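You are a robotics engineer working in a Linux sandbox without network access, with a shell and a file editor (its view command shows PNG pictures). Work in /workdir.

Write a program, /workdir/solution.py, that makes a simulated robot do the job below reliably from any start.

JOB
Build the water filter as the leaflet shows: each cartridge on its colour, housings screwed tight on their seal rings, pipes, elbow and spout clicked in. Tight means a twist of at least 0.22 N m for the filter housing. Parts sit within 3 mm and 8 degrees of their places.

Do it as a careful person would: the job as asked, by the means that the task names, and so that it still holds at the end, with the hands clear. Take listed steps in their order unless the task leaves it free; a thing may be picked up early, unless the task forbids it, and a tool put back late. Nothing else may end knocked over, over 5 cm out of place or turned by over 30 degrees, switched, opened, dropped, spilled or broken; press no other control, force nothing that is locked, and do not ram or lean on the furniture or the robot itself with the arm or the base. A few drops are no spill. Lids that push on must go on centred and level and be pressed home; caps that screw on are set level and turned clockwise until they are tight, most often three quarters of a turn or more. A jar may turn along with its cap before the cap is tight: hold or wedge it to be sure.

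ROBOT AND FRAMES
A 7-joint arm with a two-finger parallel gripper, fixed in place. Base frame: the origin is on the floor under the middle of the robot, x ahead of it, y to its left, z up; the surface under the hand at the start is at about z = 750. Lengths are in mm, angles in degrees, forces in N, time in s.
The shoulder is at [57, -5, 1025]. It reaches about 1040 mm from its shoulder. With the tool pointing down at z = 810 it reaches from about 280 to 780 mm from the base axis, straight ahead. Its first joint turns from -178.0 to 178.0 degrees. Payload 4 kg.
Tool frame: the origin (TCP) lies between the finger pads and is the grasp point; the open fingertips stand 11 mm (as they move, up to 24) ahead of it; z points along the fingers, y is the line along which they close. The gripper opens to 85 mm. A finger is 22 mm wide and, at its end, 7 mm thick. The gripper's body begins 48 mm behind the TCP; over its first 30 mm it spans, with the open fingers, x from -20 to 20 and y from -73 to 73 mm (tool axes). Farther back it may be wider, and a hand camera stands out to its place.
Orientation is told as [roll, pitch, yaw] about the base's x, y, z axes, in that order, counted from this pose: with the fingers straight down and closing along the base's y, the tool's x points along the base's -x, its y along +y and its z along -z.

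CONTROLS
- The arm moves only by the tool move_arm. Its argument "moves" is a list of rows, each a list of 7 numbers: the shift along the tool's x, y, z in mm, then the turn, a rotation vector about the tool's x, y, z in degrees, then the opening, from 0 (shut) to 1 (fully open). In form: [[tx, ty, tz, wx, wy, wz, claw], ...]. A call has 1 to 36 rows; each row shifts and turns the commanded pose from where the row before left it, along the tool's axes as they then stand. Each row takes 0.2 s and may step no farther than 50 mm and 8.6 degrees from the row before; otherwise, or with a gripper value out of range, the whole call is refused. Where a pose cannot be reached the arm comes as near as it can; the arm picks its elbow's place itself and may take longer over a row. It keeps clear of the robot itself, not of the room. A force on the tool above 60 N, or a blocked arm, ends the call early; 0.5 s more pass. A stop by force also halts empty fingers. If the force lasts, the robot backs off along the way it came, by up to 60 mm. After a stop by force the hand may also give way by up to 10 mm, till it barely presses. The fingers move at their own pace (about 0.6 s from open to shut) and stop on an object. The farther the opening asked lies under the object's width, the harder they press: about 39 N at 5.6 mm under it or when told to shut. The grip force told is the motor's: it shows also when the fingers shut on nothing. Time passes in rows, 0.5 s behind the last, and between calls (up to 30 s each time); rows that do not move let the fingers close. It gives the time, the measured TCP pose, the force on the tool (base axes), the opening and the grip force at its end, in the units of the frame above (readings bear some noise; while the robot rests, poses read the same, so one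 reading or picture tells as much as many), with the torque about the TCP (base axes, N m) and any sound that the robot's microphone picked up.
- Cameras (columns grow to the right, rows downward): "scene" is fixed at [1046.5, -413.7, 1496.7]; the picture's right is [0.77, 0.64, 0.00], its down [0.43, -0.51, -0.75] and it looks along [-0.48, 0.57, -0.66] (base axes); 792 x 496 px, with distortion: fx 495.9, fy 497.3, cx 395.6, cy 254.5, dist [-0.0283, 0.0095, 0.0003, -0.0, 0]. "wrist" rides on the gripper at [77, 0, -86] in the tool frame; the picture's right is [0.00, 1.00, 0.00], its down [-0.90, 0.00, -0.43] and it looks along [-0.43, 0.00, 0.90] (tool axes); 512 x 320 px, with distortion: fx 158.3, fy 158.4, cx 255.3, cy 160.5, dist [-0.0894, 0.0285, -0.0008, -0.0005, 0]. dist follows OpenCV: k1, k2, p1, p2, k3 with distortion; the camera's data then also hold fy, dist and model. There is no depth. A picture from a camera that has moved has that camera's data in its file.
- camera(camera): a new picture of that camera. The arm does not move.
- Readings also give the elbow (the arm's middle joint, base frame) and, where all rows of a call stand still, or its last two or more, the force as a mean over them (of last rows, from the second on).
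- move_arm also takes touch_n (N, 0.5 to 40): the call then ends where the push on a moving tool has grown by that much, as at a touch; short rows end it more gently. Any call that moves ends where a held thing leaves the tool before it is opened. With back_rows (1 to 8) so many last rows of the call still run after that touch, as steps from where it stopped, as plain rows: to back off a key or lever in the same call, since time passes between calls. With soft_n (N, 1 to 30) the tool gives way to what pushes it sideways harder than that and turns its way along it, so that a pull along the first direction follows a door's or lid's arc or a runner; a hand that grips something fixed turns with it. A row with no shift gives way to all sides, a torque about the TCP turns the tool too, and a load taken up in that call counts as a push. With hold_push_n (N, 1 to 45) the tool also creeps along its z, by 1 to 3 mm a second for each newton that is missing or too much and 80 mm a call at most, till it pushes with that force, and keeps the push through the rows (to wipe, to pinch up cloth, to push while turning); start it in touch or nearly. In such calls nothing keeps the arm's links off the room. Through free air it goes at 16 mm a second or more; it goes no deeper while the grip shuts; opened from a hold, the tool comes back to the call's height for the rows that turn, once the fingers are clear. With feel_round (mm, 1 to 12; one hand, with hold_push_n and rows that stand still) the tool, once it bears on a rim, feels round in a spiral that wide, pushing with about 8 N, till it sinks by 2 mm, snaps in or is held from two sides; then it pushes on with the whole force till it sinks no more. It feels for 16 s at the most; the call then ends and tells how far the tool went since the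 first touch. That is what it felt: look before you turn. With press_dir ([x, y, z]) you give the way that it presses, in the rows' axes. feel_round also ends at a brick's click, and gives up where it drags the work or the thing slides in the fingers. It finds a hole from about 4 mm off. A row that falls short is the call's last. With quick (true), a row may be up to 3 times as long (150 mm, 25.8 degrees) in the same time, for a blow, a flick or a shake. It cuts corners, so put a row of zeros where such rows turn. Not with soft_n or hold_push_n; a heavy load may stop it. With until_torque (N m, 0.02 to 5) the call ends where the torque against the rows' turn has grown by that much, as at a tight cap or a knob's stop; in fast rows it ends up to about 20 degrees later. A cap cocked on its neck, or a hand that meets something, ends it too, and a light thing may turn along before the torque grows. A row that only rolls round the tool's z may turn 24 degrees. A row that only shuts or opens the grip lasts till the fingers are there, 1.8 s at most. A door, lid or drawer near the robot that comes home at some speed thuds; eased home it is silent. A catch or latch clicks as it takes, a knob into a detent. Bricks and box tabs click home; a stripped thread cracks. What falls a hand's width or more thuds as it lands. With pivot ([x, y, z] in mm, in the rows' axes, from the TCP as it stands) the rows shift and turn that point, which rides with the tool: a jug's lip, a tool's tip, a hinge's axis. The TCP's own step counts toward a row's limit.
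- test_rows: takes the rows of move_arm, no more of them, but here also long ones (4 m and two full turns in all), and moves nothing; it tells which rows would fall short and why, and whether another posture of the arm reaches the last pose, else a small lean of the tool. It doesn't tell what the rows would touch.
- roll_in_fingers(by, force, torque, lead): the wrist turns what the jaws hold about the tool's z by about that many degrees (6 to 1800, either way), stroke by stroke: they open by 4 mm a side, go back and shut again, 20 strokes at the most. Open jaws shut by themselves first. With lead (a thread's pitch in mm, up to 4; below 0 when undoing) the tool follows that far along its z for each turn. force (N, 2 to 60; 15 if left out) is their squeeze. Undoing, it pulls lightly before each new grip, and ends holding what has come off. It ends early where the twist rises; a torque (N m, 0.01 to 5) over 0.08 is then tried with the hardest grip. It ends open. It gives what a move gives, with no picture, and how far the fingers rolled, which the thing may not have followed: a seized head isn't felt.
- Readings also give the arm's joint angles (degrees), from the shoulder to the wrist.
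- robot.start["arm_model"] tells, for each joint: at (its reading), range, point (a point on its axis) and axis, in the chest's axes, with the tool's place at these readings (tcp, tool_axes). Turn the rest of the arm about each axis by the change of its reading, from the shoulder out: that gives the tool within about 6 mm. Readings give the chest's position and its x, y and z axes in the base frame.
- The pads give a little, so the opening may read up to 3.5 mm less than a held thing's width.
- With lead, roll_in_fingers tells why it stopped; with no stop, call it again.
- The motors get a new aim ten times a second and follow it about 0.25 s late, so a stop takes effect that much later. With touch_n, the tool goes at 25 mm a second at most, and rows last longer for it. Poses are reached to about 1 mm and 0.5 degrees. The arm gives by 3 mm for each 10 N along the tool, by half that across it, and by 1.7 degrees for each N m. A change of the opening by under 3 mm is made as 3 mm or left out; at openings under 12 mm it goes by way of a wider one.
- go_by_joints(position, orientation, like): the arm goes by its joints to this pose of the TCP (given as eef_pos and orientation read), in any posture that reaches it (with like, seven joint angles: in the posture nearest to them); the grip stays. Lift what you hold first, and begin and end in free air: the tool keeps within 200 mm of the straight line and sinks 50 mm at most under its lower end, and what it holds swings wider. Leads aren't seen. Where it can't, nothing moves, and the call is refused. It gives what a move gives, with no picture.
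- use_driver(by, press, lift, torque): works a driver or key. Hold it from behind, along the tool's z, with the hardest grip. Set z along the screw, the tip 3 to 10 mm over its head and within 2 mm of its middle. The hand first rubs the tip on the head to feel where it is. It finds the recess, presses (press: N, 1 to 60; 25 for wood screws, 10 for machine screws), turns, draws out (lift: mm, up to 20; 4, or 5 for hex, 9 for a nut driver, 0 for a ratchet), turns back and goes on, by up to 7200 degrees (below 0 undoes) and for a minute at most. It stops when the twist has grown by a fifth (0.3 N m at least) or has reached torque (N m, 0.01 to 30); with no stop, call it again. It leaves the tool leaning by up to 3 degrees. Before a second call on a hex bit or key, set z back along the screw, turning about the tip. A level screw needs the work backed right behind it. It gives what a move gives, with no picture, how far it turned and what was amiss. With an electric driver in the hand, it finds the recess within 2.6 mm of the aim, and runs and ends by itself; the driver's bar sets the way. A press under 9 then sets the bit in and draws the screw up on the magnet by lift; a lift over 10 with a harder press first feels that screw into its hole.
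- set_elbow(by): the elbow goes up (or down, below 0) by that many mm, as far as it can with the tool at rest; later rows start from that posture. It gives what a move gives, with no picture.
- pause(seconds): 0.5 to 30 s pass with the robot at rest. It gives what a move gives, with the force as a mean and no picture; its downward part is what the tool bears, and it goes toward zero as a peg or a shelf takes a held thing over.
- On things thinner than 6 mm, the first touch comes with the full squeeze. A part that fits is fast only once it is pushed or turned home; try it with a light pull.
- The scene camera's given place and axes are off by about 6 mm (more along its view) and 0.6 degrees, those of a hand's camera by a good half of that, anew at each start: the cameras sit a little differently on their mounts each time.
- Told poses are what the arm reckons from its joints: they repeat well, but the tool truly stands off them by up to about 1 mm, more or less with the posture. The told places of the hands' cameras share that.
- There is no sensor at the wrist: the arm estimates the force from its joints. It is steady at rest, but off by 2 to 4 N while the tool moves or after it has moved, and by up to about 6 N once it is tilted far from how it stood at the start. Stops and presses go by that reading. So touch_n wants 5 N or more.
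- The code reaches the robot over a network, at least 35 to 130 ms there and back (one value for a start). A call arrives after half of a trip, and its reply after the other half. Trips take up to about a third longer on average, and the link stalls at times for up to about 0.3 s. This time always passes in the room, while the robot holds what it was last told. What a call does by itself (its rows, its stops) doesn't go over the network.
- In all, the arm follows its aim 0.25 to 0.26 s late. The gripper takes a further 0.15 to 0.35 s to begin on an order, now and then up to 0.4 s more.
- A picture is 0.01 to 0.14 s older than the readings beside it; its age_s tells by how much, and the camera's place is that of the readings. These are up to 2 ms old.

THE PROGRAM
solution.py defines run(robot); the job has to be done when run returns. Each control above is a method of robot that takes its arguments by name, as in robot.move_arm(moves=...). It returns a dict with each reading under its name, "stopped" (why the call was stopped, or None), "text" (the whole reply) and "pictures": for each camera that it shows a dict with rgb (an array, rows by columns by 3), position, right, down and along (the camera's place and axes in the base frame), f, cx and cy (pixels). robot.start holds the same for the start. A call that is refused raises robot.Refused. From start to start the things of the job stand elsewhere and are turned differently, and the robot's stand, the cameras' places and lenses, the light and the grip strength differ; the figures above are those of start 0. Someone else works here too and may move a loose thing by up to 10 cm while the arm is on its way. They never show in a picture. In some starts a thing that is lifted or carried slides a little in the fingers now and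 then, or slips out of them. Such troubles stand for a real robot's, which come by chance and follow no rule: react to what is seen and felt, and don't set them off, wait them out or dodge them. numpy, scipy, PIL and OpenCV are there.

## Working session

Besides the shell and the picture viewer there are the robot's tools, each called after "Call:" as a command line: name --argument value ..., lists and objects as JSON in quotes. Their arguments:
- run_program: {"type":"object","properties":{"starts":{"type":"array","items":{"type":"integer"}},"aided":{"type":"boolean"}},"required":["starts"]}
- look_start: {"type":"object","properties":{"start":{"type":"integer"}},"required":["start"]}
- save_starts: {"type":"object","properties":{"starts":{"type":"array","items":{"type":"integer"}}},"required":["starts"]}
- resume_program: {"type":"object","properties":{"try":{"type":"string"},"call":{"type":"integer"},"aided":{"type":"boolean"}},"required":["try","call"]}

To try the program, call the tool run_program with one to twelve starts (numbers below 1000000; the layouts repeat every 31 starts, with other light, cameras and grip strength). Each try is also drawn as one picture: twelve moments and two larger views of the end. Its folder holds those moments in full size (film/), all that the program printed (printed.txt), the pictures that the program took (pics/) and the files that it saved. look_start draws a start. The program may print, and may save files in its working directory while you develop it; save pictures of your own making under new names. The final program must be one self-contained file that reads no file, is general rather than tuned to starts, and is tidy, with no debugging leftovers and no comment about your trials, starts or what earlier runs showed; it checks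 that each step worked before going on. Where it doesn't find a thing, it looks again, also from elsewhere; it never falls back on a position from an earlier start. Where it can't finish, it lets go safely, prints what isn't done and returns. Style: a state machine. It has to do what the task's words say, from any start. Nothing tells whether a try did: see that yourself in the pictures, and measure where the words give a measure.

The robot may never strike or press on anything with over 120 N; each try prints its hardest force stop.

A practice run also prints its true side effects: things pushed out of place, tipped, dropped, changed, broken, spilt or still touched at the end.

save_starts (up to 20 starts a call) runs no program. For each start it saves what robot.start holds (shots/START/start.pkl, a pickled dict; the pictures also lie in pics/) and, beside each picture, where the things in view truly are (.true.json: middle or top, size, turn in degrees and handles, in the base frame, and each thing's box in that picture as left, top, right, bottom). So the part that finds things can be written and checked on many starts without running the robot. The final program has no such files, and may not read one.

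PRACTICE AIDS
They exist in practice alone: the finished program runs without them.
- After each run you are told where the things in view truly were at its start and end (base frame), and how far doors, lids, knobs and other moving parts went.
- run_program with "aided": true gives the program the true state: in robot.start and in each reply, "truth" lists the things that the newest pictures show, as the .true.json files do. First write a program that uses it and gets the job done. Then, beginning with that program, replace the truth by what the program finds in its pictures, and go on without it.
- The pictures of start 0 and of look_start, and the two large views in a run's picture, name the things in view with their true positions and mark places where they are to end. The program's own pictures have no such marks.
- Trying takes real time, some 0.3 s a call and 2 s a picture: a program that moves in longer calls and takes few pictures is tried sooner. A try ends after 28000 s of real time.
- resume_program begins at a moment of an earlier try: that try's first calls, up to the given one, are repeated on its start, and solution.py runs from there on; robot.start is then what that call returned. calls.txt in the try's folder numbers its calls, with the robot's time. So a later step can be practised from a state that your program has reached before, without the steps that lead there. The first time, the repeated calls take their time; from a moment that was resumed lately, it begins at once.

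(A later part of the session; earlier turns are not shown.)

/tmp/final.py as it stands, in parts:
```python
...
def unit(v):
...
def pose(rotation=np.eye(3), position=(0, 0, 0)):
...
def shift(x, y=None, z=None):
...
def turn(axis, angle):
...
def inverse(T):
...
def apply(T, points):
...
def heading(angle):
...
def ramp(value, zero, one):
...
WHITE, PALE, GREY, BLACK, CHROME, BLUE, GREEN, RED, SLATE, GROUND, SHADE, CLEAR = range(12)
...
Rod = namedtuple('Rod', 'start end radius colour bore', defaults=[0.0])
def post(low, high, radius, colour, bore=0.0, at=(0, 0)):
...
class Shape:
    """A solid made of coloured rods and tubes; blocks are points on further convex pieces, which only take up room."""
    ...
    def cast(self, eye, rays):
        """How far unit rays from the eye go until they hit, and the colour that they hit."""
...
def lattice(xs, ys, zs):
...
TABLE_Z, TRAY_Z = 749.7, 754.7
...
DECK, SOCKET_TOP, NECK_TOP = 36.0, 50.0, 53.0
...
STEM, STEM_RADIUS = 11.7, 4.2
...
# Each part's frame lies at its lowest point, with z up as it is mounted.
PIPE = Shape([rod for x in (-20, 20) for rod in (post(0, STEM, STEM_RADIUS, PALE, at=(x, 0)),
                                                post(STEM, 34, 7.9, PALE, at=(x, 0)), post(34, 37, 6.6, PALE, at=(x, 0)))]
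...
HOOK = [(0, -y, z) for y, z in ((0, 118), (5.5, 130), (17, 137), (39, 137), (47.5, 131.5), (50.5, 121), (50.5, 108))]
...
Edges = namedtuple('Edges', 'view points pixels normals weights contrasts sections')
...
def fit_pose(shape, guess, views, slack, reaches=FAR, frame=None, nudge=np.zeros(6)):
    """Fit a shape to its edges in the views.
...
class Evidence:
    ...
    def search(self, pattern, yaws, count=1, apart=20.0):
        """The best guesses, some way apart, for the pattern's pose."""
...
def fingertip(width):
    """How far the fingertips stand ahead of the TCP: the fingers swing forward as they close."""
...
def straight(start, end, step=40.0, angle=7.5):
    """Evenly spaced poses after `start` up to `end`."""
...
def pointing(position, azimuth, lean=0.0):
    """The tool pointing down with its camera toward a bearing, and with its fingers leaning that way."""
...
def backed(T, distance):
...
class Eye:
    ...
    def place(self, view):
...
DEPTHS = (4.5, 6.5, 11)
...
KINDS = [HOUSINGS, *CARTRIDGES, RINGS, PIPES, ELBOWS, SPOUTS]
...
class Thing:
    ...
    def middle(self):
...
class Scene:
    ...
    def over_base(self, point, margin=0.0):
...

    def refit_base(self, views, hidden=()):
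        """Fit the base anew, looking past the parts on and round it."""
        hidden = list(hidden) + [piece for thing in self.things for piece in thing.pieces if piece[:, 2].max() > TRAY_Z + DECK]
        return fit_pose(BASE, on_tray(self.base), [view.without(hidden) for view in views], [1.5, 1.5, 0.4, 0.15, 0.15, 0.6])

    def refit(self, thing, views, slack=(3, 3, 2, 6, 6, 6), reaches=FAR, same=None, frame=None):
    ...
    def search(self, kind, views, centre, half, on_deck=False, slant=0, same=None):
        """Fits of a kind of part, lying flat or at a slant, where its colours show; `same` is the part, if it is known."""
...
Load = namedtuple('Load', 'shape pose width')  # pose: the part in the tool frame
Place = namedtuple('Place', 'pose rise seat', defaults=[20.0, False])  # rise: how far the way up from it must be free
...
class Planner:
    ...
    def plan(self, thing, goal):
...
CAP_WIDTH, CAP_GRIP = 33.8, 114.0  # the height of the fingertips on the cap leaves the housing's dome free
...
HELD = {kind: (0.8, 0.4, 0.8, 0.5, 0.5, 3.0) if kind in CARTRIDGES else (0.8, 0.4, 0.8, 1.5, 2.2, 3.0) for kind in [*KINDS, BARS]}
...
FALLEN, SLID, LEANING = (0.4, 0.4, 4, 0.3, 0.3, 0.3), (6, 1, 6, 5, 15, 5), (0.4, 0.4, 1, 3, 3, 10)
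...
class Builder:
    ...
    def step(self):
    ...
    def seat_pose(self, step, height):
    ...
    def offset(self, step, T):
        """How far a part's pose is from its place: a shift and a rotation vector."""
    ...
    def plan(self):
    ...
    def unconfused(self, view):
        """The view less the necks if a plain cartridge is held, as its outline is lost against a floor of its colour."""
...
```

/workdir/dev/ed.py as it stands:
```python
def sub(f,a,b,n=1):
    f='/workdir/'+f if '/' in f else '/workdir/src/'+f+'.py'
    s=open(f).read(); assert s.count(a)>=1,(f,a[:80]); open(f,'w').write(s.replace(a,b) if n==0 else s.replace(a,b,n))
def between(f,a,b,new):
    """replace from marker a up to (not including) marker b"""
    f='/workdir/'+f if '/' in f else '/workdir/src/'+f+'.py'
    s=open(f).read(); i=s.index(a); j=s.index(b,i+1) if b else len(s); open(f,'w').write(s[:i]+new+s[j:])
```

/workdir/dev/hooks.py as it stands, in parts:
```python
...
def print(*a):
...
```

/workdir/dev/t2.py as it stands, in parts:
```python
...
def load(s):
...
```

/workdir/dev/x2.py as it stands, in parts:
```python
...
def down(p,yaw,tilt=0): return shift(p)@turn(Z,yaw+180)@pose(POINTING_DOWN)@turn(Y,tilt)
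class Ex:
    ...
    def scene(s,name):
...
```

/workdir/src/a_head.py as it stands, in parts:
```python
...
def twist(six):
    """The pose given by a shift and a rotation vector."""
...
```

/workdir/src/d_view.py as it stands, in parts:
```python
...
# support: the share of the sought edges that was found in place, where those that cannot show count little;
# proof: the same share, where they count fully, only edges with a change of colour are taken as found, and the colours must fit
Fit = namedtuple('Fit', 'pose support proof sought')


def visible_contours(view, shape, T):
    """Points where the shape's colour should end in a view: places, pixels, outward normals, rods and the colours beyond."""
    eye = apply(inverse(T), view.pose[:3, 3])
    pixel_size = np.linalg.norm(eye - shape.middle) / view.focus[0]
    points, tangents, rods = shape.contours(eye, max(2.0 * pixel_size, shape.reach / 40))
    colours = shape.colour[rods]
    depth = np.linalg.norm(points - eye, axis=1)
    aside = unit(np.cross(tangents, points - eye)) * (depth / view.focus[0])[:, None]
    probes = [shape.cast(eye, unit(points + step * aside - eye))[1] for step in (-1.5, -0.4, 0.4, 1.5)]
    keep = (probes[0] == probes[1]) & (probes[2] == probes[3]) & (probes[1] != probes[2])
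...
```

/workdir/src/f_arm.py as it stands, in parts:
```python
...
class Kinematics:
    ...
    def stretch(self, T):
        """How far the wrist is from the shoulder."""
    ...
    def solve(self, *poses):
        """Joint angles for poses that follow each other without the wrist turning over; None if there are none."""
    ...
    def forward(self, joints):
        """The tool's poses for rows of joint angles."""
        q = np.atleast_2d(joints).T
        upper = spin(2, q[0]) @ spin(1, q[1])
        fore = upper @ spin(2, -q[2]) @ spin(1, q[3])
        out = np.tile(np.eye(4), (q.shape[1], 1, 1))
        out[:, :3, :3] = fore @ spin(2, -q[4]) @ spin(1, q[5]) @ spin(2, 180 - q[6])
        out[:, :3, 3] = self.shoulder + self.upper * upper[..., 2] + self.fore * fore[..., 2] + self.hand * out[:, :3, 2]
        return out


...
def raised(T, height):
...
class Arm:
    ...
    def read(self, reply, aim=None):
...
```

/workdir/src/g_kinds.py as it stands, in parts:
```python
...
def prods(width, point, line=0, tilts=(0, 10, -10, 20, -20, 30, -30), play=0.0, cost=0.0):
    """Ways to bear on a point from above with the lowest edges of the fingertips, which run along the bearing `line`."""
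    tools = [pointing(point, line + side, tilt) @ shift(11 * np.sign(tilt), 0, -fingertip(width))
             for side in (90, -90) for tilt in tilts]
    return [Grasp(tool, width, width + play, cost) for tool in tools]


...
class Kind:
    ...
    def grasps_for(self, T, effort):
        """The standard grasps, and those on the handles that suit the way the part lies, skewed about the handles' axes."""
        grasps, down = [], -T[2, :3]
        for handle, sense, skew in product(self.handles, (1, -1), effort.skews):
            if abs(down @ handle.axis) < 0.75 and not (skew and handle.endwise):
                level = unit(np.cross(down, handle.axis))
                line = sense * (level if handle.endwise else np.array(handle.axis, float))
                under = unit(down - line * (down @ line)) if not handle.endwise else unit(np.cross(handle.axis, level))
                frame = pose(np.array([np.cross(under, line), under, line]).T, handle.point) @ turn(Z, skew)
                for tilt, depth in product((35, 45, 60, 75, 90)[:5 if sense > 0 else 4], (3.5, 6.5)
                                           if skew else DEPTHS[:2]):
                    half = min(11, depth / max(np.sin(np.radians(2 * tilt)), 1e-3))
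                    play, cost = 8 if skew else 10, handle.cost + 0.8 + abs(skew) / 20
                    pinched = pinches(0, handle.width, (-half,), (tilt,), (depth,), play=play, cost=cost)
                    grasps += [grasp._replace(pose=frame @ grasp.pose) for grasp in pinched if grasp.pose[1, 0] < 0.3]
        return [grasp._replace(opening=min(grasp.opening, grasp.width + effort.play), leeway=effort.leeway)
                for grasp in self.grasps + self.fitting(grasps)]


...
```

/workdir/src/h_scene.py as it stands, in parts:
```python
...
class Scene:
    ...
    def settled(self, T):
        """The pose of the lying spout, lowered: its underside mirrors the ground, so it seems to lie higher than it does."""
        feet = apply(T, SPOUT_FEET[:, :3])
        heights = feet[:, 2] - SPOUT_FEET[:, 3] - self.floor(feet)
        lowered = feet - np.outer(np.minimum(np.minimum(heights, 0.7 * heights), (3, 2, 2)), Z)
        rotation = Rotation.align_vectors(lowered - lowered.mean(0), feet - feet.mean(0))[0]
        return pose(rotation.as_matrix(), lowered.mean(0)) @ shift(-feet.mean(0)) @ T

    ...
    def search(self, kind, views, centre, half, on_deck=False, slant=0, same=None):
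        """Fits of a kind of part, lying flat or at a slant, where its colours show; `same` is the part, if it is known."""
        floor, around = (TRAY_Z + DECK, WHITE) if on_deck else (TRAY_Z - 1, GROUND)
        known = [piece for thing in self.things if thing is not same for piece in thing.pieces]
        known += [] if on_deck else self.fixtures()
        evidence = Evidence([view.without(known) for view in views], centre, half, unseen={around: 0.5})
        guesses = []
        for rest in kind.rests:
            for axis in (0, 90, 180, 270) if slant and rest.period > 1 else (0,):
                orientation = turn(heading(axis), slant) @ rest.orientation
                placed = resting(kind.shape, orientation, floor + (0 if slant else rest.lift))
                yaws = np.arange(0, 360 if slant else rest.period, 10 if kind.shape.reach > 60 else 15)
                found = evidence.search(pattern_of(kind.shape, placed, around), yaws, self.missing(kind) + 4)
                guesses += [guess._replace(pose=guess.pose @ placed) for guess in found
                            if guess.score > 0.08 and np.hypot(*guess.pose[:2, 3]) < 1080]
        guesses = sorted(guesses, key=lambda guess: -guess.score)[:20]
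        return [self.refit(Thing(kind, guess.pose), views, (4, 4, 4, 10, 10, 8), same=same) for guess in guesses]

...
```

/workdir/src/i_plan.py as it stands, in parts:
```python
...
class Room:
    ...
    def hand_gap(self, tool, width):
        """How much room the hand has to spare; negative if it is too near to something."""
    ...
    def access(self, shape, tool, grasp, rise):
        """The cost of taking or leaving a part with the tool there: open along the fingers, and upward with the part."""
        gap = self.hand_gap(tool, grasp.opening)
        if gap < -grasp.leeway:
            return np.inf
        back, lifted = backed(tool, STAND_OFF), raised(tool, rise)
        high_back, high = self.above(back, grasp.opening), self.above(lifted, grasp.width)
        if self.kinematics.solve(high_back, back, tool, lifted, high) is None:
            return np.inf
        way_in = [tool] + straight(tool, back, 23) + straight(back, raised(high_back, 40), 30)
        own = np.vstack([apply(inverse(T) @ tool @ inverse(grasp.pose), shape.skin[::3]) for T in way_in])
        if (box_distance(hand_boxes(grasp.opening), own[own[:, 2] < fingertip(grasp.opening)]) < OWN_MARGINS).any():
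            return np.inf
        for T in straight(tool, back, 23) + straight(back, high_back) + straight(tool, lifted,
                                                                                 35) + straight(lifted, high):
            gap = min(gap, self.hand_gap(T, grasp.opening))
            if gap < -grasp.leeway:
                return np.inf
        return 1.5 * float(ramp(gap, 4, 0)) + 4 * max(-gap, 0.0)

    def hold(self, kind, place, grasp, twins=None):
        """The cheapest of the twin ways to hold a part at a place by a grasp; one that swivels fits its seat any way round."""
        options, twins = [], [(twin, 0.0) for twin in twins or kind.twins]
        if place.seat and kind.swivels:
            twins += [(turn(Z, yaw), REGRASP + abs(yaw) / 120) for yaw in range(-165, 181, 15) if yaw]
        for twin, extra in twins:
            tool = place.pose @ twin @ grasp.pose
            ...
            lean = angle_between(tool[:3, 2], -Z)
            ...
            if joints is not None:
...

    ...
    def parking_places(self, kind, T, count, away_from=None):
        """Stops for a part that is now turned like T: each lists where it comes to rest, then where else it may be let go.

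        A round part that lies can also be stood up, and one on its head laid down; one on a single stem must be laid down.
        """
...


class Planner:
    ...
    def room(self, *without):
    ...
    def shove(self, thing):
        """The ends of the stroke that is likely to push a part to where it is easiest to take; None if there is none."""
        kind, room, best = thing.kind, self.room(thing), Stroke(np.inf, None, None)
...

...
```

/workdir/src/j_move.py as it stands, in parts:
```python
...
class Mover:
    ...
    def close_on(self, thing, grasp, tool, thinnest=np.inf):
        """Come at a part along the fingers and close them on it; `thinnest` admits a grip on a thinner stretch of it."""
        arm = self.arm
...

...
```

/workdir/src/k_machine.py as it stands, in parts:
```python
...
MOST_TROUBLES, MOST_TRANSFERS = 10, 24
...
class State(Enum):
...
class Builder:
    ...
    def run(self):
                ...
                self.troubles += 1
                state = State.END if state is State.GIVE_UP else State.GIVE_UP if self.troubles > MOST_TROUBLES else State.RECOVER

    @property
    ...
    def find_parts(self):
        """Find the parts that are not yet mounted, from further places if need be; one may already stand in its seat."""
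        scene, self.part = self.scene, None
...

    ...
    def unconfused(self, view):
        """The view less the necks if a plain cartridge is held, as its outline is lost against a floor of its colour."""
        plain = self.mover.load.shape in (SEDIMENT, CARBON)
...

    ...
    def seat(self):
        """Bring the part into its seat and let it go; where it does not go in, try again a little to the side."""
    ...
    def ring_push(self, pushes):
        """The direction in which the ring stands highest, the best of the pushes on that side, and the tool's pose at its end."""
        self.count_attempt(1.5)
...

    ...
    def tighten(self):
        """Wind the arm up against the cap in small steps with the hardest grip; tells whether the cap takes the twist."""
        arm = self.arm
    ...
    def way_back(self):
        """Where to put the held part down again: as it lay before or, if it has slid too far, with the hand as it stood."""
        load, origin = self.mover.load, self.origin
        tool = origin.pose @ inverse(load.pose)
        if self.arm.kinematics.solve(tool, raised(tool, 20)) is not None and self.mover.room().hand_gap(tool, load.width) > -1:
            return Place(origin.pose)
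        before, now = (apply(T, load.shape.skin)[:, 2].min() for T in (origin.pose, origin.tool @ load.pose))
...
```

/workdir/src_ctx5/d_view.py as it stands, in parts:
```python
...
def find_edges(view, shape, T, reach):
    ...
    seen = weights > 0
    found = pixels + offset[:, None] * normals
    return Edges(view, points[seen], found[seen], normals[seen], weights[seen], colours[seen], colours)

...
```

```bash
cd /workdir; cat > /tmp/e.py <<'E'
exec(open('/workdir/dev/ed.py').read())
sub('d_view',"""# proof: the same share, where they count fully, only edges with a change of colour are taken as found, and the colours must fit
""","""# proof: the same share, where they count fully, only edges with a change of colour are taken as found, and the colours
# must fit
""")
sub('d_view',"Points where the shape's colour should end in a view: places, pixels, outward normals, rods and the colours beyond.","Where the shape's colour should end in a view: places, pixels, outward normals, rods and the colours beyond.")
sub('f_arm',"""        out[:, :3, 3] = self.shoulder + self.upper * upper[..., 2] + self.fore * fore[..., 2] + self.hand * out[:, :3, 2]
""","""        wrist = self.shoulder + self.upper * upper[..., 2] + self.fore * fore[..., 2]
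        out[:, :3, 3] = wrist + self.hand * out[:, :3, 2]
""")
sub('g_kinds',"Ways to bear on a point from above with the lowest edges of the fingertips, which run along the bearing `line`.","Ways to bear down on a point with the fingertips' lowest edges, which run along the bearing `line`.")
sub('g_kinds',"The standard grasps, and those on the handles that suit the way the part lies, skewed about the handles' axes.","The standard grasps, and those on the handles that suit the way the part lies, skewed about their axes.")
sub('h_scene',"The pose of the lying spout, lowered: its underside mirrors the ground, so it seems to lie higher than it does.","The pose of the lying spout, lowered: as its underside mirrors the ground, it seems to lie too high.")
sub('h_scene',"Fits of a kind of part, lying flat or at a slant, where its colours show; `same` is the part, if it is known.","Fits of a kind of part, flat or at a slant, where its colours show; `same` is the part, if it is known.")
sub('i_plan',"The cost of taking or leaving a part with the tool there: open along the fingers, and upward with the part.","The cost of taking or leaving a part with the tool there: open along the fingers, and up with the part.")
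sub('i_plan',"The cheapest of the twin ways to hold a part at a place by a grasp; one that swivels fits its seat any way round.","The cheapest twin way to hold a part at a place by a grasp; one that swivels fits its seat any way round.")
sub('i_plan',"Stops for a part that is now turned like T: each lists where it comes to rest, then where else it may be let go.","Stops for a part that is turned like T: each lists where it comes to rest, then where else it may be let go.")
sub('i_plan',"A round part that lies can also be stood up, and one on its head laid down; one on a single stem must be laid down.","A round part that lies can also be stood up, and one on its head laid down; one on a single stem must lie.")
sub('i_plan',"The ends of the stroke that is likely to push a part to where it is easiest to take; None if there is none.","The ends of the stroke that should push a part to where it is easiest to take; None if there is none.")
sub('j_move',"Come at a part along the fingers and close them on it; `thinnest` admits a grip on a thinner stretch of it.","Come at a part along the fingers and close them on it; `thinnest` admits a grip on a thinner stretch.")
sub('k_machine',"""                state = State.END if state is State.GIVE_UP else State.GIVE_UP if self.troubles > MOST_TROUBLES else State.RECOVER
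""","""                if state is State.GIVE_UP:
                    return
                state = State.GIVE_UP if self.troubles > MOST_TROUBLES else State.RECOVER
""")
sub('k_machine',"Find the parts that are not yet mounted, from further places if need be; one may already stand in its seat.","Find the loose parts, from further places if need be; one may already stand in its seat.")
sub('k_machine',"The view less the necks if a plain cartridge is held, as its outline is lost against a floor of its colour.","The view less the necks if a plain cartridge is held, whose outline is lost on a floor of its colour.")
sub('k_machine',"The direction in which the ring stands highest, the best of the pushes on that side, and the tool's pose at its end.","The side on which the ring stands highest, the best of the pushes there, and the tool's pose at its end.")
sub('k_machine',"Wind the arm up against the cap in small steps with the hardest grip; tells whether the cap takes the twist.","Wind the arm up against the cap in small steps with the hardest grip; tells whether it takes the twist.")
sub('k_machine',"Where to put the held part down again: as it lay before or, if it has slid too far, with the hand as it stood.","Where to put the held part down again: as it lay or, if it has slid too far, with the hand as it stood.")
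sub('k_machine',"""        if self.arm.kinematics.solve(tool, raised(tool, 20)) is not None and self.mover.room().hand_gap(tool, load.width) > -1:
""","""        reached = self.arm.kinematics.solve(tool, raised(tool, 20)) is not None
        if reached and self.mover.room().hand_gap(tool, load.width) > -1:
""")
E
python3 /tmp/e.py; python3 dev/wrap.py; for f in src/*.py; do diff /tmp/src_pre/$(basename $f) $f | grep '^>' | cut -c3- ; done | grep -v '"""' | head -150
```

```text
        # Each must show for a fit to count.
        self.section = 2 * self.colour + ((self.colour == CHROME) & (self.radius > 6))
NECK_PIECES = [np.array([(*at, z) + 30 * heading(angle) for angle in range(0, 360, 20) for z in (DECK, NECK_TOP)])
               for at in NECKS]
LEAFLET = apply(LEAFLET_LEAN,
                lattice(np.linspace(-LEAFLET_HALF, LEAFLET_HALF, 43), [0], np.linspace(0, LEAFLET_LENGTH, 31)))
                                                post(STEM, 34, 7.9, PALE, at=(x, 0)),
                                                 post(34, 37, 6.6, PALE, at=(x, 0)))]
BAR = Shape([Rod((-13, 0, 7.9), (13, 0, 7.9), 6.2, BLUE)]
            + [Rod((x, 0, 7.9), (x + 15, 0, 7.9), 7.9, CLEAR) for x in (-28, 13)])
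SPOUT = Shape([post(0, 12, STEM_RADIUS, CHROME), post(12, 33, 8.9, CHROME), post(33, 39, 8.4, CHROME),
               post(39, 42, 6.4, CHROME),
# The balls that it lies on: middles and radii.
SPOUT_FEET = np.array([(0, 0, 13, 10), (*HOOK[1], 4.8), (*HOOK[-2], 4.8)])
    counts = [hues.query_ball_point(casts + hue, 0.04, return_length=True)
              for hue in (TRAY_TINT[:2], WOOD_TINT[:2], (0, 0))]
        # Looks grey.
        blend = np.minimum(*(cv2.dilate(cv2.erode(match, np.ones((3, 3))), np.ones((7, 7))) for match in (slate, wood)))
            CHROME: np.maximum(ramp(hue, 0.24, 0.12) * ramp(light, -1.2, -0.7) * (1 - blend),
                               ramp(light, -0.12, 0.1) * (1 - wood)),
# proof: the same share, where they count fully, only edges with a change of colour are taken as found, and the colours
# must fit
        keep &= screen.cast(apply(relative, eye),
                            unit(points + step * aside - eye) @ relative[:3, :3].T)[0] > depth - 1.5
    inner, outer = (cv2.filter2D(inside, -1, np.array([[1] * 4 + [0] * 7], np.float32)[:, ::side] / 4)
                    for side in (1, -1))
    return Edges(view, points, pixels + offset[:, None] * normals, normals, ramp(strength, 0.02, 0.15), contrasts,
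                 sections)
        matches += [view.sample(view.match[colour], pixels)[0, colours == colour]
                    for colour in set(shape.colour) - {SHADE, CLEAR}]
        return float(np.sqrt(overall * ((np.bincount(sections, hits) + 3 * overall) / (np.bincount(sections, counts)
                                                                                       + 3)).min()))
            points = lattice(ticks + self.corner[0], ticks + self.corner[1], [level * self.LEVEL]).reshape(self.cells,
                                                                                                           -1, 3)
                fine = cv2.resize(np.dstack([view.project(points), nearness]).astype(np.float32),
                                  (self.size, self.size))
                to, source = (tuple(slice(max(0, k), max(0, self.size + min(0, k))) for k in (sign * i, sign * j))
                              for sign in (-1, 1))
    return sorted(showing,
                  key=lambda view: np.linalg.norm(view.pose[:3, 3] - points.mean(0)) / np.sqrt(shares[view]))[:count]
        elbow = along * line + np.sqrt(self.upper ** 2 - along ** 2) * (np.cos(swivel) * up + np.sin(swivel)
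                                                                        * np.cross(line, up))
            swing, bend = np.degrees(np.arctan2(local[:, 1],
                                                local[:, 0])), np.degrees(np.arccos(np.clip(local[:, 2], -1, 1)))
        wrist = self.shoulder + self.upper * upper[..., 2] + self.fore * fore[..., 2]
        out[:, :3, 3] = wrist + self.hand * out[:, :3, 2]
    # Mm for each newton: to yield to a force from the side; that the arm bends outward under a push.
    GIVE, BEND = 0.12, 0.2
            rows = [[*untwist(inverse(a) @ b).tolist(), self.opening / FULL_WIDTH]
                    for a, b in zip([self.aim, *chunk], chunk)]
        circle = [about(pivot, shift(radius * heading(angle)) @ turn(Z, 1.5 * heading(2 * angle)[1]))
                  for angle in range(0, 721, 60)]
            self.read(self.robot.go_by_joints(position=target[:3, 3].tolist(), orientation=angles.tolist(),
                                              like=joints.tolist()))
                return np.concatenate([softened(edge_errors(edges, base @ twist(state), camera), reach / 4)
                                       * np.sqrt(edges.weights) * 2
        tool = pose(np.array([np.cross(roll * across, approach), roll * across, approach]).T,
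                    tip - fingertip(width) * approach)
    tools = [pointing(point, line + side, tilt) @ shift(11 * np.sign(tilt), 0, -fingertip(width))
             for side in (90, -90) for tilt in tilts]
                for tilt, depth in product((35, 45, 60, 75, 90)[:5 if sense > 0 else 4], (3.5, 6.5)
                                           if skew else DEPTHS[:2]):
              [grasp._replace(width=0)
               for closing in range(0, 180, 30) for grasp in pinches(closing, 10, (43,), BOTH_WAYS, play=14)],
              for name, shape in (('sediment cartridge', SEDIMENT), ('carbon cartridge', CARBON),
                                  ('mineral cartridge', MINERAL))]
                handles=[Handle((0, 0, 30), Z, 53.6, cost=1), Handle((0, 0, 75), Z, 53.6),
                         Handle((0, 0, 117), Z, 33.8, cost=2)])
STRADDLES = [push for line in (0, 30, -30, 60, -60, 90)
             for push in prods(49.5, (0, 0, 5), line, play=14.5, cost=abs(line) / 30)]
        hidden = list(hidden) + [piece for thing in self.things
                                 for piece in thing.pieces if piece[:, 2].max() > TRAY_Z + DECK]
        return fit_pose(BASE, on_tray(self.base), [view.without(hidden) for view in views],
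                        [1.5, 1.5, 0.4, 0.15, 0.15, 0.6])
            resting_fit = self.refit(Thing(thing.kind, raised(T, -excess)), views, (3, 3, 0.1, 0.2, 0.2, 4), (3, 2, 2),
                                     thing)
                fits[kind] += self.search(kind, views, *((self.base[:3, 3], 180) if on_deck else (centre, half)),
                                          on_deck, slant)
        for T in straight(tool, back, 23) + straight(back, high_back) + straight(tool, lifted,
                                                                                 35) + straight(lifted, high):
        A round part that lies can also be stood up, and one on its head laid down; one on a single stem must lie.
        stops = [[Place(shift(*spot[:2], 0) @ turn(Z, yaw) @ resting(kind.shape, orientation, spot[2] + drop))
                  for orientation, drop in way]
        return 2.5 * sum(kind is other and np.abs(untwist(inverse(bad.pose) @ grasp.pose)).max() < 8
                         for other, bad in self.failed)
        options = [Transfer(hold.cost + grasp.cost + route.cost + self.doubt(thing.kind, grasp), thing, grasp,
                            hold.twin, route.place)
        routes = [self.route(room, kind, goal, grasp, WOBBLE * (kind is SPOUTS and grasp.width < 12))
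                  for grasp in kind.grasps]
                tools = [thing.pose @ turn(Z, part) @ grasp.pose
                         for part in np.linspace(0, whole, 2 + int(abs(whole) / 6))]
                free = list(takewhile(lambda T: self.kinematics.solve(tools[0], T) is not None
                                      and room.hand_gap(T, grasp.width) > 0, tools))
                cost = length / 40 + 12 * (gaps < 4).mean() - gaps.min() / 10 + max(np.hypot(*after.middle[:2]) - 750,
                                                                                    0) / 25
                    clearing = min((self.aside(other, thing.middle) for other in group),
                                   key=lambda transfer: transfer.cost)
        count = int(max(np.abs(solved[0] - arm.joints).max() / 6.5,
                        np.linalg.norm(end[:3, 3] - arm.tool[:3, 3]) / step)) + 1
        path = [room.overhead(T @ twist(offset * (1 - share)), arm.width, self.load)
                for T, share in zip(path[1:-1], shares[1:])]
        self.carried, self.load = thing, Load(thing.kind.shape, shift(0, -(held @ grasp.pose)[1, 3], 0) @ held,
                                              arm.width)
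            own = min(box_distance(finger_boxes(width), skin + [0, 0, back]).min()
                      for back in range(0, int(STAND_OFF), 6))
SLIPPED_ON = Seating(DECK, NECK_TOP + 0.5, NECK_TOP + 3.5, NECK_TOP + 3, 20.0,
                     about((*RING_WALL, 0), turn(Y, -3)) @ shift(-0.4, 0, 0))
RETRY_OFFSETS = ((0, 0), (2.2, 0), (-2.2, 0), (1.1, 1.9), (-1.1, -1.9), (4.4, 0), (-4.4, 0), (-1.1, 1.9), (1.1, -1.9),
                 (6.6, 0), (-6.6, 0))
HELD = {kind: (0.8, 0.4, 0.8, 0.5, 0.5, 3.0) if kind in CARTRIDGES else (0.8, 0.4, 0.8, 1.5, 2.2, 3.0)
        for kind in [*KINDS, BARS]}
                if state is State.GIVE_UP:
                    return
                state = State.GIVE_UP if self.troubles > MOST_TROUBLES else State.RECOVER
        return min((untwist(inverse(home) @ T @ twin) for twin in step.kind.twins),
                   key=lambda miss: np.linalg.norm(miss[3:]))
        # A single stem cannot rest on the rim.
        low = step.kind.swivels or miss[2] + step.seating.home < step.seating.entered + 3.5
        known = [thing for thing in scene.things if thing.kind in KINDS and not thing.mounted
                 and not scene.over_base(thing.middle)]
        for thing in [thing for thing in scene.things if not thing.mounted
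                      and np.linalg.norm(thing.middle - centre) < 260]:
        self.transfer = self.planner.plan(self.part,
                                          Place(self.seat_pose(self.step, seating.release), seating.rise, True))
        return fit_pose(kind.shape, view.tool @ grip, [self.unconfused(view)], slack
                        or HELD[kind], frame=pads, **options)
            fits += [fit_pose(self.mover.load.shape, raised(guess, -drop), [self.unconfused(view)], FALLEN, NEAR)
                     for drop in (6, 12, 18, 26)]
            turned = [self.fit_load(view, self.grip, SLID, nudge=np.array([x, 0, z, 0, tilt, 0]))
                      for x, z, tilt in SLIDES]
            self.transfer = self.transfer._replace(place=place._replace(pose=fit.pose @ inverse(scene.base)
                                                                        @ place.pose))
            guesses += [(self.seat_pose(step, seating.entered - 1) @ turn(heading(side), 7) @ turn(Z, yaws[0]), LEANING,
                         0.06)
        fits = [(self.scene.refit(Thing(kind, T), views, slack, NEAR, part, T), handicap)
                for T, slack, handicap in guesses]
            grip = shift(0, 0, 11 * np.sin(np.radians(lean))) @ backed(pointing((0, 0, 0), 0, lean),
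                                                                       fingertip(CAP_WIDTH))
        reached = self.arm.kinematics.solve(tool, raised(tool, 20)) is not None
        if reached and self.mover.room().hand_gap(tool, load.width) > -1:
        names = ['everything'] if self.steps is None else [step.kind.name
                                                           for step in self.steps] or ['the last inspection']
```

```bash
cd /workdir; cat > /tmp/e.py <<'E'
exec(open('/workdir/dev/ed.py').read())
import re
def rep(f,a,b):
    """replace the text that matches `a` up to white space"""
    p='/workdir/src/'+f+'.py'; s=open(p).read(); rx=r'\s+'.join(map(re.escape,a.split()))
    m=re.findall(rx,s); assert len(m)==1,(f,a[:60],len(m)); open(p,'w').write(re.sub(rx,lambda _:b,s))
rep('b_shape',"# Each must show for a fit to count.","# Each section must show for a fit to count.")
between('c_parts',"PIPE = Shape(","BAR = ","""PIPE = Shape([post(low, high, radius, PALE, at=(x, 0))
              for x in (-20, 20) for low, high, radius in ((0, STEM, STEM_RADIUS), (STEM, 34, 7.9), (34, 37, 6.6))]
             + [Rod((-13, 0, 29.2), (13, 0, 29.2), 6.2, BLUE)])
""")
between('c_parts',"SPOUT = Shape(","RING = ","""SPOUT = Shape([post(0, 12, STEM_RADIUS, CHROME), post(12, 33, 8.9, CHROME), post(33, 39, 8.4, CHROME),
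               post(39, 42, 6.4, CHROME), post(42, 118, 4.8, CHROME)]
              + [Rod(start, end, 4.8, CHROME) for start, end in zip(HOOK, HOOK[1:])])
SPOUT_FEET = np.array([(0, 0, 13, 10), (*HOOK[1], 4.8), (*HOOK[-2], 4.8)])  # middles and radii of what it lies on
""")
rep('d_view',"# Looks grey.","# Where the tray meets the table, their blend looks grey.")
rep('d_view',"""keep &= screen.cast(apply(relative, eye), unit(points + step * aside - eye) @ relative[:3, :3].T)[0] > depth - 1.5""",
"""rays = unit(points + step * aside - eye) @ relative[:3, :3].T
        keep &= screen.cast(apply(relative, eye), rays)[0] > depth - 1.5""")
rep('d_view',"""return Edges(view, points, pixels + offset[:, None] * normals, normals, ramp(strength, 0.02, 0.15), contrasts, sections)""",
"""found = pixels + offset[:, None] * normals
    return Edges(view, points, found, normals, ramp(strength, 0.02, 0.15), contrasts, sections)""")
rep('d_view',"""return float(np.sqrt(overall * ((np.bincount(sections, hits) + 3 * overall) / (np.bincount(sections, counts) + 3)).min()))""",
"""fewest = ((np.bincount(sections, hits) + 3 * overall) / (np.bincount(sections, counts) + 3)).min()
        return float(np.sqrt(overall * fewest))""")
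rep('d_w_search',"""points = lattice(ticks + self.corner[0], ticks + self.corner[1], [level * self.LEVEL]).reshape(self.cells, -1, 3)""",
"""points = lattice(ticks + self.corner[0], ticks + self.corner[1], [level * self.LEVEL])
            points = points.reshape(self.cells, -1, 3)""")
rep('d_w_search',"""return sorted(showing, key=lambda view: np.linalg.norm(view.pose[:3, 3] - points.mean(0)) / np.sqrt(shares[view]))[:count]""",
"""showing.sort(key=lambda view: np.linalg.norm(view.pose[:3, 3] - points.mean(0)) / np.sqrt(shares[view]))
    return showing[:count]""")
rep('f_arm',"""elbow = along * line + np.sqrt(self.upper ** 2 - along ** 2) * (np.cos(swivel) * up + np.sin(swivel) * np.cross(line, up))""",
"""outward = np.cos(swivel) * up + np.sin(swivel) * np.cross(line, up)
        elbow = along * line + np.sqrt(self.upper ** 2 - along ** 2) * outward""")
rep('f_arm',"""swing, bend = np.degrees(np.arctan2(local[:, 1], local[:, 0])), np.degrees(np.arccos(np.clip(local[:, 2], -1, 1)))""",
"""swing = np.degrees(np.arctan2(local[:, 1], local[:, 0]))
            bend = np.degrees(np.arccos(np.clip(local[:, 2], -1, 1)))""")
rep('f_arm',"# Mm for each newton: to yield","# In mm for each newton: to yield")
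rep('g_kinds',"""for tilt, depth in product((35, 45, 60, 75, 90)[:5 if sense > 0 else 4], (3.5, 6.5) if skew else DEPTHS[:2]):""",
"""tilts = (35, 45, 60, 75, 90) if sense > 0 else (35, 45, 60, 75)
                for tilt, depth in product(tilts, (3.5, 6.5) if skew else DEPTHS[:2]):""")
rep('h_scene',"""hidden = list(hidden) + [piece for thing in self.things for piece in thing.pieces if piece[:, 2].max() > TRAY_Z + DECK]""",
"""hidden = [piece for thing in self.things for piece in thing.pieces if piece[:, 2].max() > TRAY_Z + DECK]""")
rep('h_scene',"def refit_base(self, views, hidden=()):","def refit_base(self, views):")
rep('h_scene',"""resting_fit = self.refit(Thing(thing.kind, raised(T, -excess)), views, (3, 3, 0.1, 0.2, 0.2, 4), (3, 2, 2), thing)""",
"""lowered = Thing(thing.kind, raised(T, -excess))
            resting_fit = self.refit(lowered, views, (3, 3, 0.1, 0.2, 0.2, 4), (3, 2, 2), thing)""")
rep('h_scene',"""fits[kind] += self.search(kind, views, *((self.base[:3, 3], 180) if on_deck else (centre, half)), on_deck, slant)""",
"""square = (self.base[:3, 3], 180) if on_deck else (centre, half)
                fits[kind] += self.search(kind, views, *square, on_deck, slant)""")
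rep('i_plan',"""for T in straight(tool, back, 23) + straight(back, high_back) + straight(tool, lifted, 35) + straight(lifted, high):""",
"""way_up = straight(tool, lifted, 35) + straight(lifted, high)
        for T in straight(tool, back, 23) + straight(back, high_back) + way_up:""")
rep('i_plan',"""cost = length / 40 + 12 * (gaps < 4).mean() - gaps.min() / 10 + max(np.hypot(*after.middle[:2]) - 750, 0) / 25""",
"""cost = length / 40 + 12 * (gaps < 4).mean() - gaps.min() / 10
                cost += max(np.hypot(*after.middle[:2]) - 750, 0) / 25""")
rep('j_move',"""self.carried, self.load = thing, Load(thing.kind.shape, shift(0, -(held @ grasp.pose)[1, 3], 0) @ held, arm.width)""",
"""centred = shift(0, -(held @ grasp.pose)[1, 3], 0) @ held
        self.carried, self.load = thing, Load(thing.kind.shape, centred, arm.width)""")
rep('k_machine',"""known = [thing for thing in scene.things if thing.kind in KINDS and not thing.mounted and not scene.over_base(thing.middle)]""",
"""known = [thing for thing in scene.things
                 if thing.kind in KINDS and not thing.mounted and not scene.over_base(thing.middle)]""")
rep('k_machine',"""for thing in [thing for thing in scene.things if not thing.mounted and np.linalg.norm(thing.middle - centre) < 260]:""",
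"""near = [thing for thing in scene.things if not thing.mounted and np.linalg.norm(thing.middle - centre) < 260]
        for thing in near:""")
rep('k_machine',"""self.transfer = self.planner.plan(self.part, Place(self.seat_pose(self.step, seating.release), seating.rise, True))""",
"""goal = Place(self.seat_pose(self.step, seating.release), seating.rise, True)
        self.transfer = self.planner.plan(self.part, goal)""")
rep('k_machine',"""return fit_pose(kind.shape, view.tool @ grip, [self.unconfused(view)], slack or HELD[kind], frame=pads, **options)""",
"""slack = slack or HELD[kind]
        return fit_pose(kind.shape, view.tool @ grip, [self.unconfused(view)], slack, frame=pads, **options)""")
rep('k_machine',"""self.transfer = self.transfer._replace(place=place._replace(pose=fit.pose @ inverse(scene.base) @ place.pose))""",
"""moved = place._replace(pose=fit.pose @ inverse(scene.base) @ place.pose)
            self.transfer = self.transfer._replace(place=moved)""")
rep('k_machine',"""guesses += [(self.seat_pose(step, seating.entered - 1) @ turn(heading(side), 7) @ turn(Z, yaws[0]), LEANING, 0.06)""",
"""mouth = self.seat_pose(step, seating.entered - 1)
            guesses += [(mouth @ turn(heading(side), 7) @ turn(Z, yaws[0]), LEANING, 0.06)""")
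rep('k_machine',"""grip = shift(0, 0, 11 * np.sin(np.radians(lean))) @ backed(pointing((0, 0, 0), 0, lean), fingertip(CAP_WIDTH))""",
"""grip = backed(pointing((0, 0, 11 * np.sin(np.radians(lean))), 0, lean), fingertip(CAP_WIDTH))""")
rep('k_machine',"""names = ['everything'] if self.steps is None else [step.kind.name for step in self.steps] or ['the last inspection']
        print('Not done: ' + ', '.join(names))""",
"""names = ['everything'] if self.steps is None else [step.kind.name for step in self.steps]
        print('Not done: ' + (', '.join(names) or 'the last inspection'))""")
E
python3 /tmp/e.py; grep -n "refit_base(" src/*.py dev/hooks.py dev/v2.py | cut -c1-140; cat src/[a-z]_*.py > /tmp/final.py; python3 dev/lint.py; cat dev/hooks.py | head -70; cat dev/v2.py
```

```text
src/h_scene.py:153:    def refit_base(self, views):
src/k_machine.py:138:        if scene.refit_base(self.views[:5]).support < SURE:
src/k_machine.py:183:        fit = scene.refit_base(self.views)
src/k_machine.py:344:        fit = scene.refit_base([self.examine_load()])
src/k_machine.py:442:        fit = self.scene.refit_base(views)
once: ['__post_init__']
2504 lines; >120: 0 >130: 0 >140: 0 120


# ======== development hooks (not part of the final program)
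import pickle,time,builtins,os,traceback,functools
np.set_printoptions(precision=1,suppress=True,linewidth=220)
LOG=open('log.txt','w'); os.makedirs('v',exist_ok=True); G={'n':0,'t':0,'B':None,'tr':[],'t0':time.time()}
START=int(os.getcwd().split('start')[-1].split('_')[0])
def log(*a): builtins.print('%d|%.0f'%(G.get('calls',0),G['t']),*a,file=LOG,flush=True)
def print(*a):
    log('PRINT',*a); G['tr'].append(('%d:'%len(G['B'].done))+' '.join(map(str,a))[:90])
def f1(v): return '['+' '.join('%.1f'%x for x in v)+']'
def dump_scene(name):
    b=G['B']; sc=b.scene
    pickle.dump(dict(base=sc.base,tray=sc.tray,leaflet=sc.leaflet,ground=sc.ground,things=[((KINDS+[BARS]).index(t.kind),t.pose,t.mounted) for t in sc.things],part=sc.things.index(b.part) if b.part in sc.things else None,done=[sc.things.index(t) for _,t in b.done],
        order=[(KINDS+[BARS]).index(s.kind) for s in b.steps or []],white=np.median(b.eye.whites,axis=0),correction=b.eye.correction,told_mount=b.eye.told_mount,kin=b.arm.kinematics.__dict__),open(f'v/{name}.pkl','wb'))
class Spy:
    def __init__(s,r): s._r=r
    def __getattr__(s,n):
        f=getattr(s._r,n)
        if n in('start','Refused'): return f
        def g(**k):
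            r=f(**k); G['calls']=G.get('calls',0)+1
            if n!='camera':
                G['t']=r['t']; o={a:b for a,b in k.items() if a not in('moves','position','orientation','like','press_dir','seconds')}
                log('   .',n[:4],len(k.get('moves',[])),o or '','p',f1(r['eef_pos']),'F',f1(r.get('mean force',r['wrist_force'])),'Mz %.2f w %.1f'%(r['wrist_torque'][2],r['grip_width']),r['stopped'] or '',r.get('heard',''),
                    [l for l in r['text'].split('\n') if 'fe' in l or 'short' in l] if 'feel_round' in k or 'short' in r['text'] else '')
            return r
        return g
def wrap_(cls,name,after):
    f=getattr(cls,name)
    @functools.wraps(f)
    def g(s,*a,**k):
        r=f(s,*a,**k); after(s,r,*a,**k); return r
    setattr(cls,name,g)
def saved(s,v):
    G['n']+=1; v.n=G['n']; d={k:getattr(v,k) for k in('told','pose','tool','width','rgb','focus','centre','lens','white')}; b=G['B']
    d['state']=G.get('state'); d['base']=b.scene.base; d['things']=[((KINDS+[BARS]).index(t.kind),t.pose) for t in b.scene.things]; d['part']=b.scene.things.index(b.part) if b.part in b.scene.things else None
    if b.mover.load: d['load']=((KINDS+[BARS]).index(b.mover.carried.kind),b.grip)
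    pickle.dump(d,open('v/%d.pkl'%v.n,'wb')); log('  view',v.n)
wrap_(Eye,'look',saved)
wrap_(Eye,'calibrate',lambda s,r,*a:log(' cal',untwist(s.correction)))
wrap_(Scene,'measure',lambda s,r,t,*a,**k:(t is G['B'].part or r.support<.55 or k) and log(' measure',t.kind.name,'%.2f/%d'%(r.support,r.sought),'moved',f1(apply(r.pose,t.kind.shape.middle)-t.middle),'at',f1(apply(r.pose,t.kind.shape.middle)),'up',np.round(r.pose[2,:3],2).tolist()))
wrap_(Scene,'refit_base',lambda s,r,*a,**k:log(' base %.2f/%d'%(r.support,r.sought),np.round(untwist(inverse(s.base)@r.pose),2).tolist()))
wrap_(Scene,'search',lambda s,r,k,*a,**kw:log(' search',k.name,a[3:],['%.2f'%f.proof+f1(apply(f.pose,k.shape.middle)) for f in sorted(r,key=lambda f:-f.proof)[:4]]))
wrap_(Builder,'seen_at_seat',lambda s,r,*a:log(' atseat %.2f/%d'%(r.support,r.sought),f1(s.offset(a[0],r.pose))))
_refit=Scene.refit
def refit(s,t,views,slack=(3,3,2,6,6,6),*a,**k):
    r=_refit(s,t,views,slack,*a,**k)
    if slack[0]==0.7: log(' near %.2f/%d'%(r.support,r.sought),f1(apply(r.pose,t.kind.shape.middle)-t.middle))
    return r
Scene.refit=refit
_fp=fit_pose
def fit_pose(shape,guess,views,slack,*a,**k):
    r=_fp(shape,guess,views,slack,*a,**k)
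    if any(slack is h for h in HELD.values()) or slack is SLID or slack is FALLEN: G.setdefault('fits',[]).append((r.support,r.sought))
    return r
_ex=Builder.examine_load
def ex(s,*a):
    g=s.grip; n0=G['n']; G['fits']=[]; v=_ex(s,*a); P=shift(0,0,fingertip(s.arm.width)-6); F=G['fits']
    log(' inhand %.2f/%d'%F[0],'loose %.2f'%max(F[1:15])[0] if F[1:] else '','again %.2f %.2f'%(F[-2][0],F[-1][0]) if G['n']>n0+1 else '','SLID' if g is not s.grip else '',f1(untwist(inverse(P)@s.mover.load.pose@inverse(g)@P))); return v
Builder.examine_load=ex
def planned(s,tr,*a):
    dump_scene('plan%d'%G['n'])
    if tr.thing is None: return log(' plan NONE')
    A=tr.thing.pose@tr.twin@tr.grasp.pose; B=tr.place.pose@tr.grasp.pose
    log(' plan',tr.thing.kind.name,'seat yaw %d'%wrap(bearing(tr.place.pose[:3,0])-bearing(s.scene.base[:3,0])) if tr.place.seat else 'park','cost %.1f w%d gc%.1f lean %d>%d'%(tr.cost,tr.grasp.width,tr.grasp.cost,angle_between(A[:3,2],-Z),angle_between(B[:3,2],-Z)),'r %d>%d'%(np.hypot(*A[:2,3]),np.hypot(*B[:2,3])))
wrap_(Planner,'plan',planned)
for st in State:
    if hasattr(Builder,st.name.lower()):
        def mk(n,f):
wrap_(Builder,'tighten',lambda s,r:log(' tight',r))
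def hook(s):
    if G['t']>3200: return True
G['hook']=hook
wrap_(Planner,'shove',lambda s,r,*a:log(' shove',r and [f1(apply(T,(0,0,fingertip(0)))) for T in r]))
```

```bash
cd /workdir; dev/mk.sh dev/v2.py dev/vf.py; (python3 dev/t2.py 5 2>&1 | tail -2 | cut -c1-300) & python3 dev/t6.py runs/031_start218 runs/031_start244 2>&1 | tail -6 | cut -c1-250; wait
```

```text
Traceback (most recent call last):
  File "/workdir/dev/t6.py", line 5, in <module>
    V=[lv(r,n) for n in range(2,17)]; sc,kin,_,d=lscene(r,'step0')
       ~~^^^^^
  File "<string>", line 3, in lv
FileNotFoundError: [Errno 2] No such file or directory: '/workdir/runs/runs/031_start218/v/2.pkl'
L5 pip-park(9.0 w56 0>0) pip(4.0 w56 59>30) elb-park(9.6 w37 15>10) elb(4.4 w36 59>30) spo(10.4 w10 18>14 t10)  t43
```

```bash
cd /workdir; python3 dev/t6.py 031_start218 031_start244 2>&1 | tail -6 | cut -c1-250
```

```text
031_start218 13s missing [] off []
031_start244 14s missing [] off []
```

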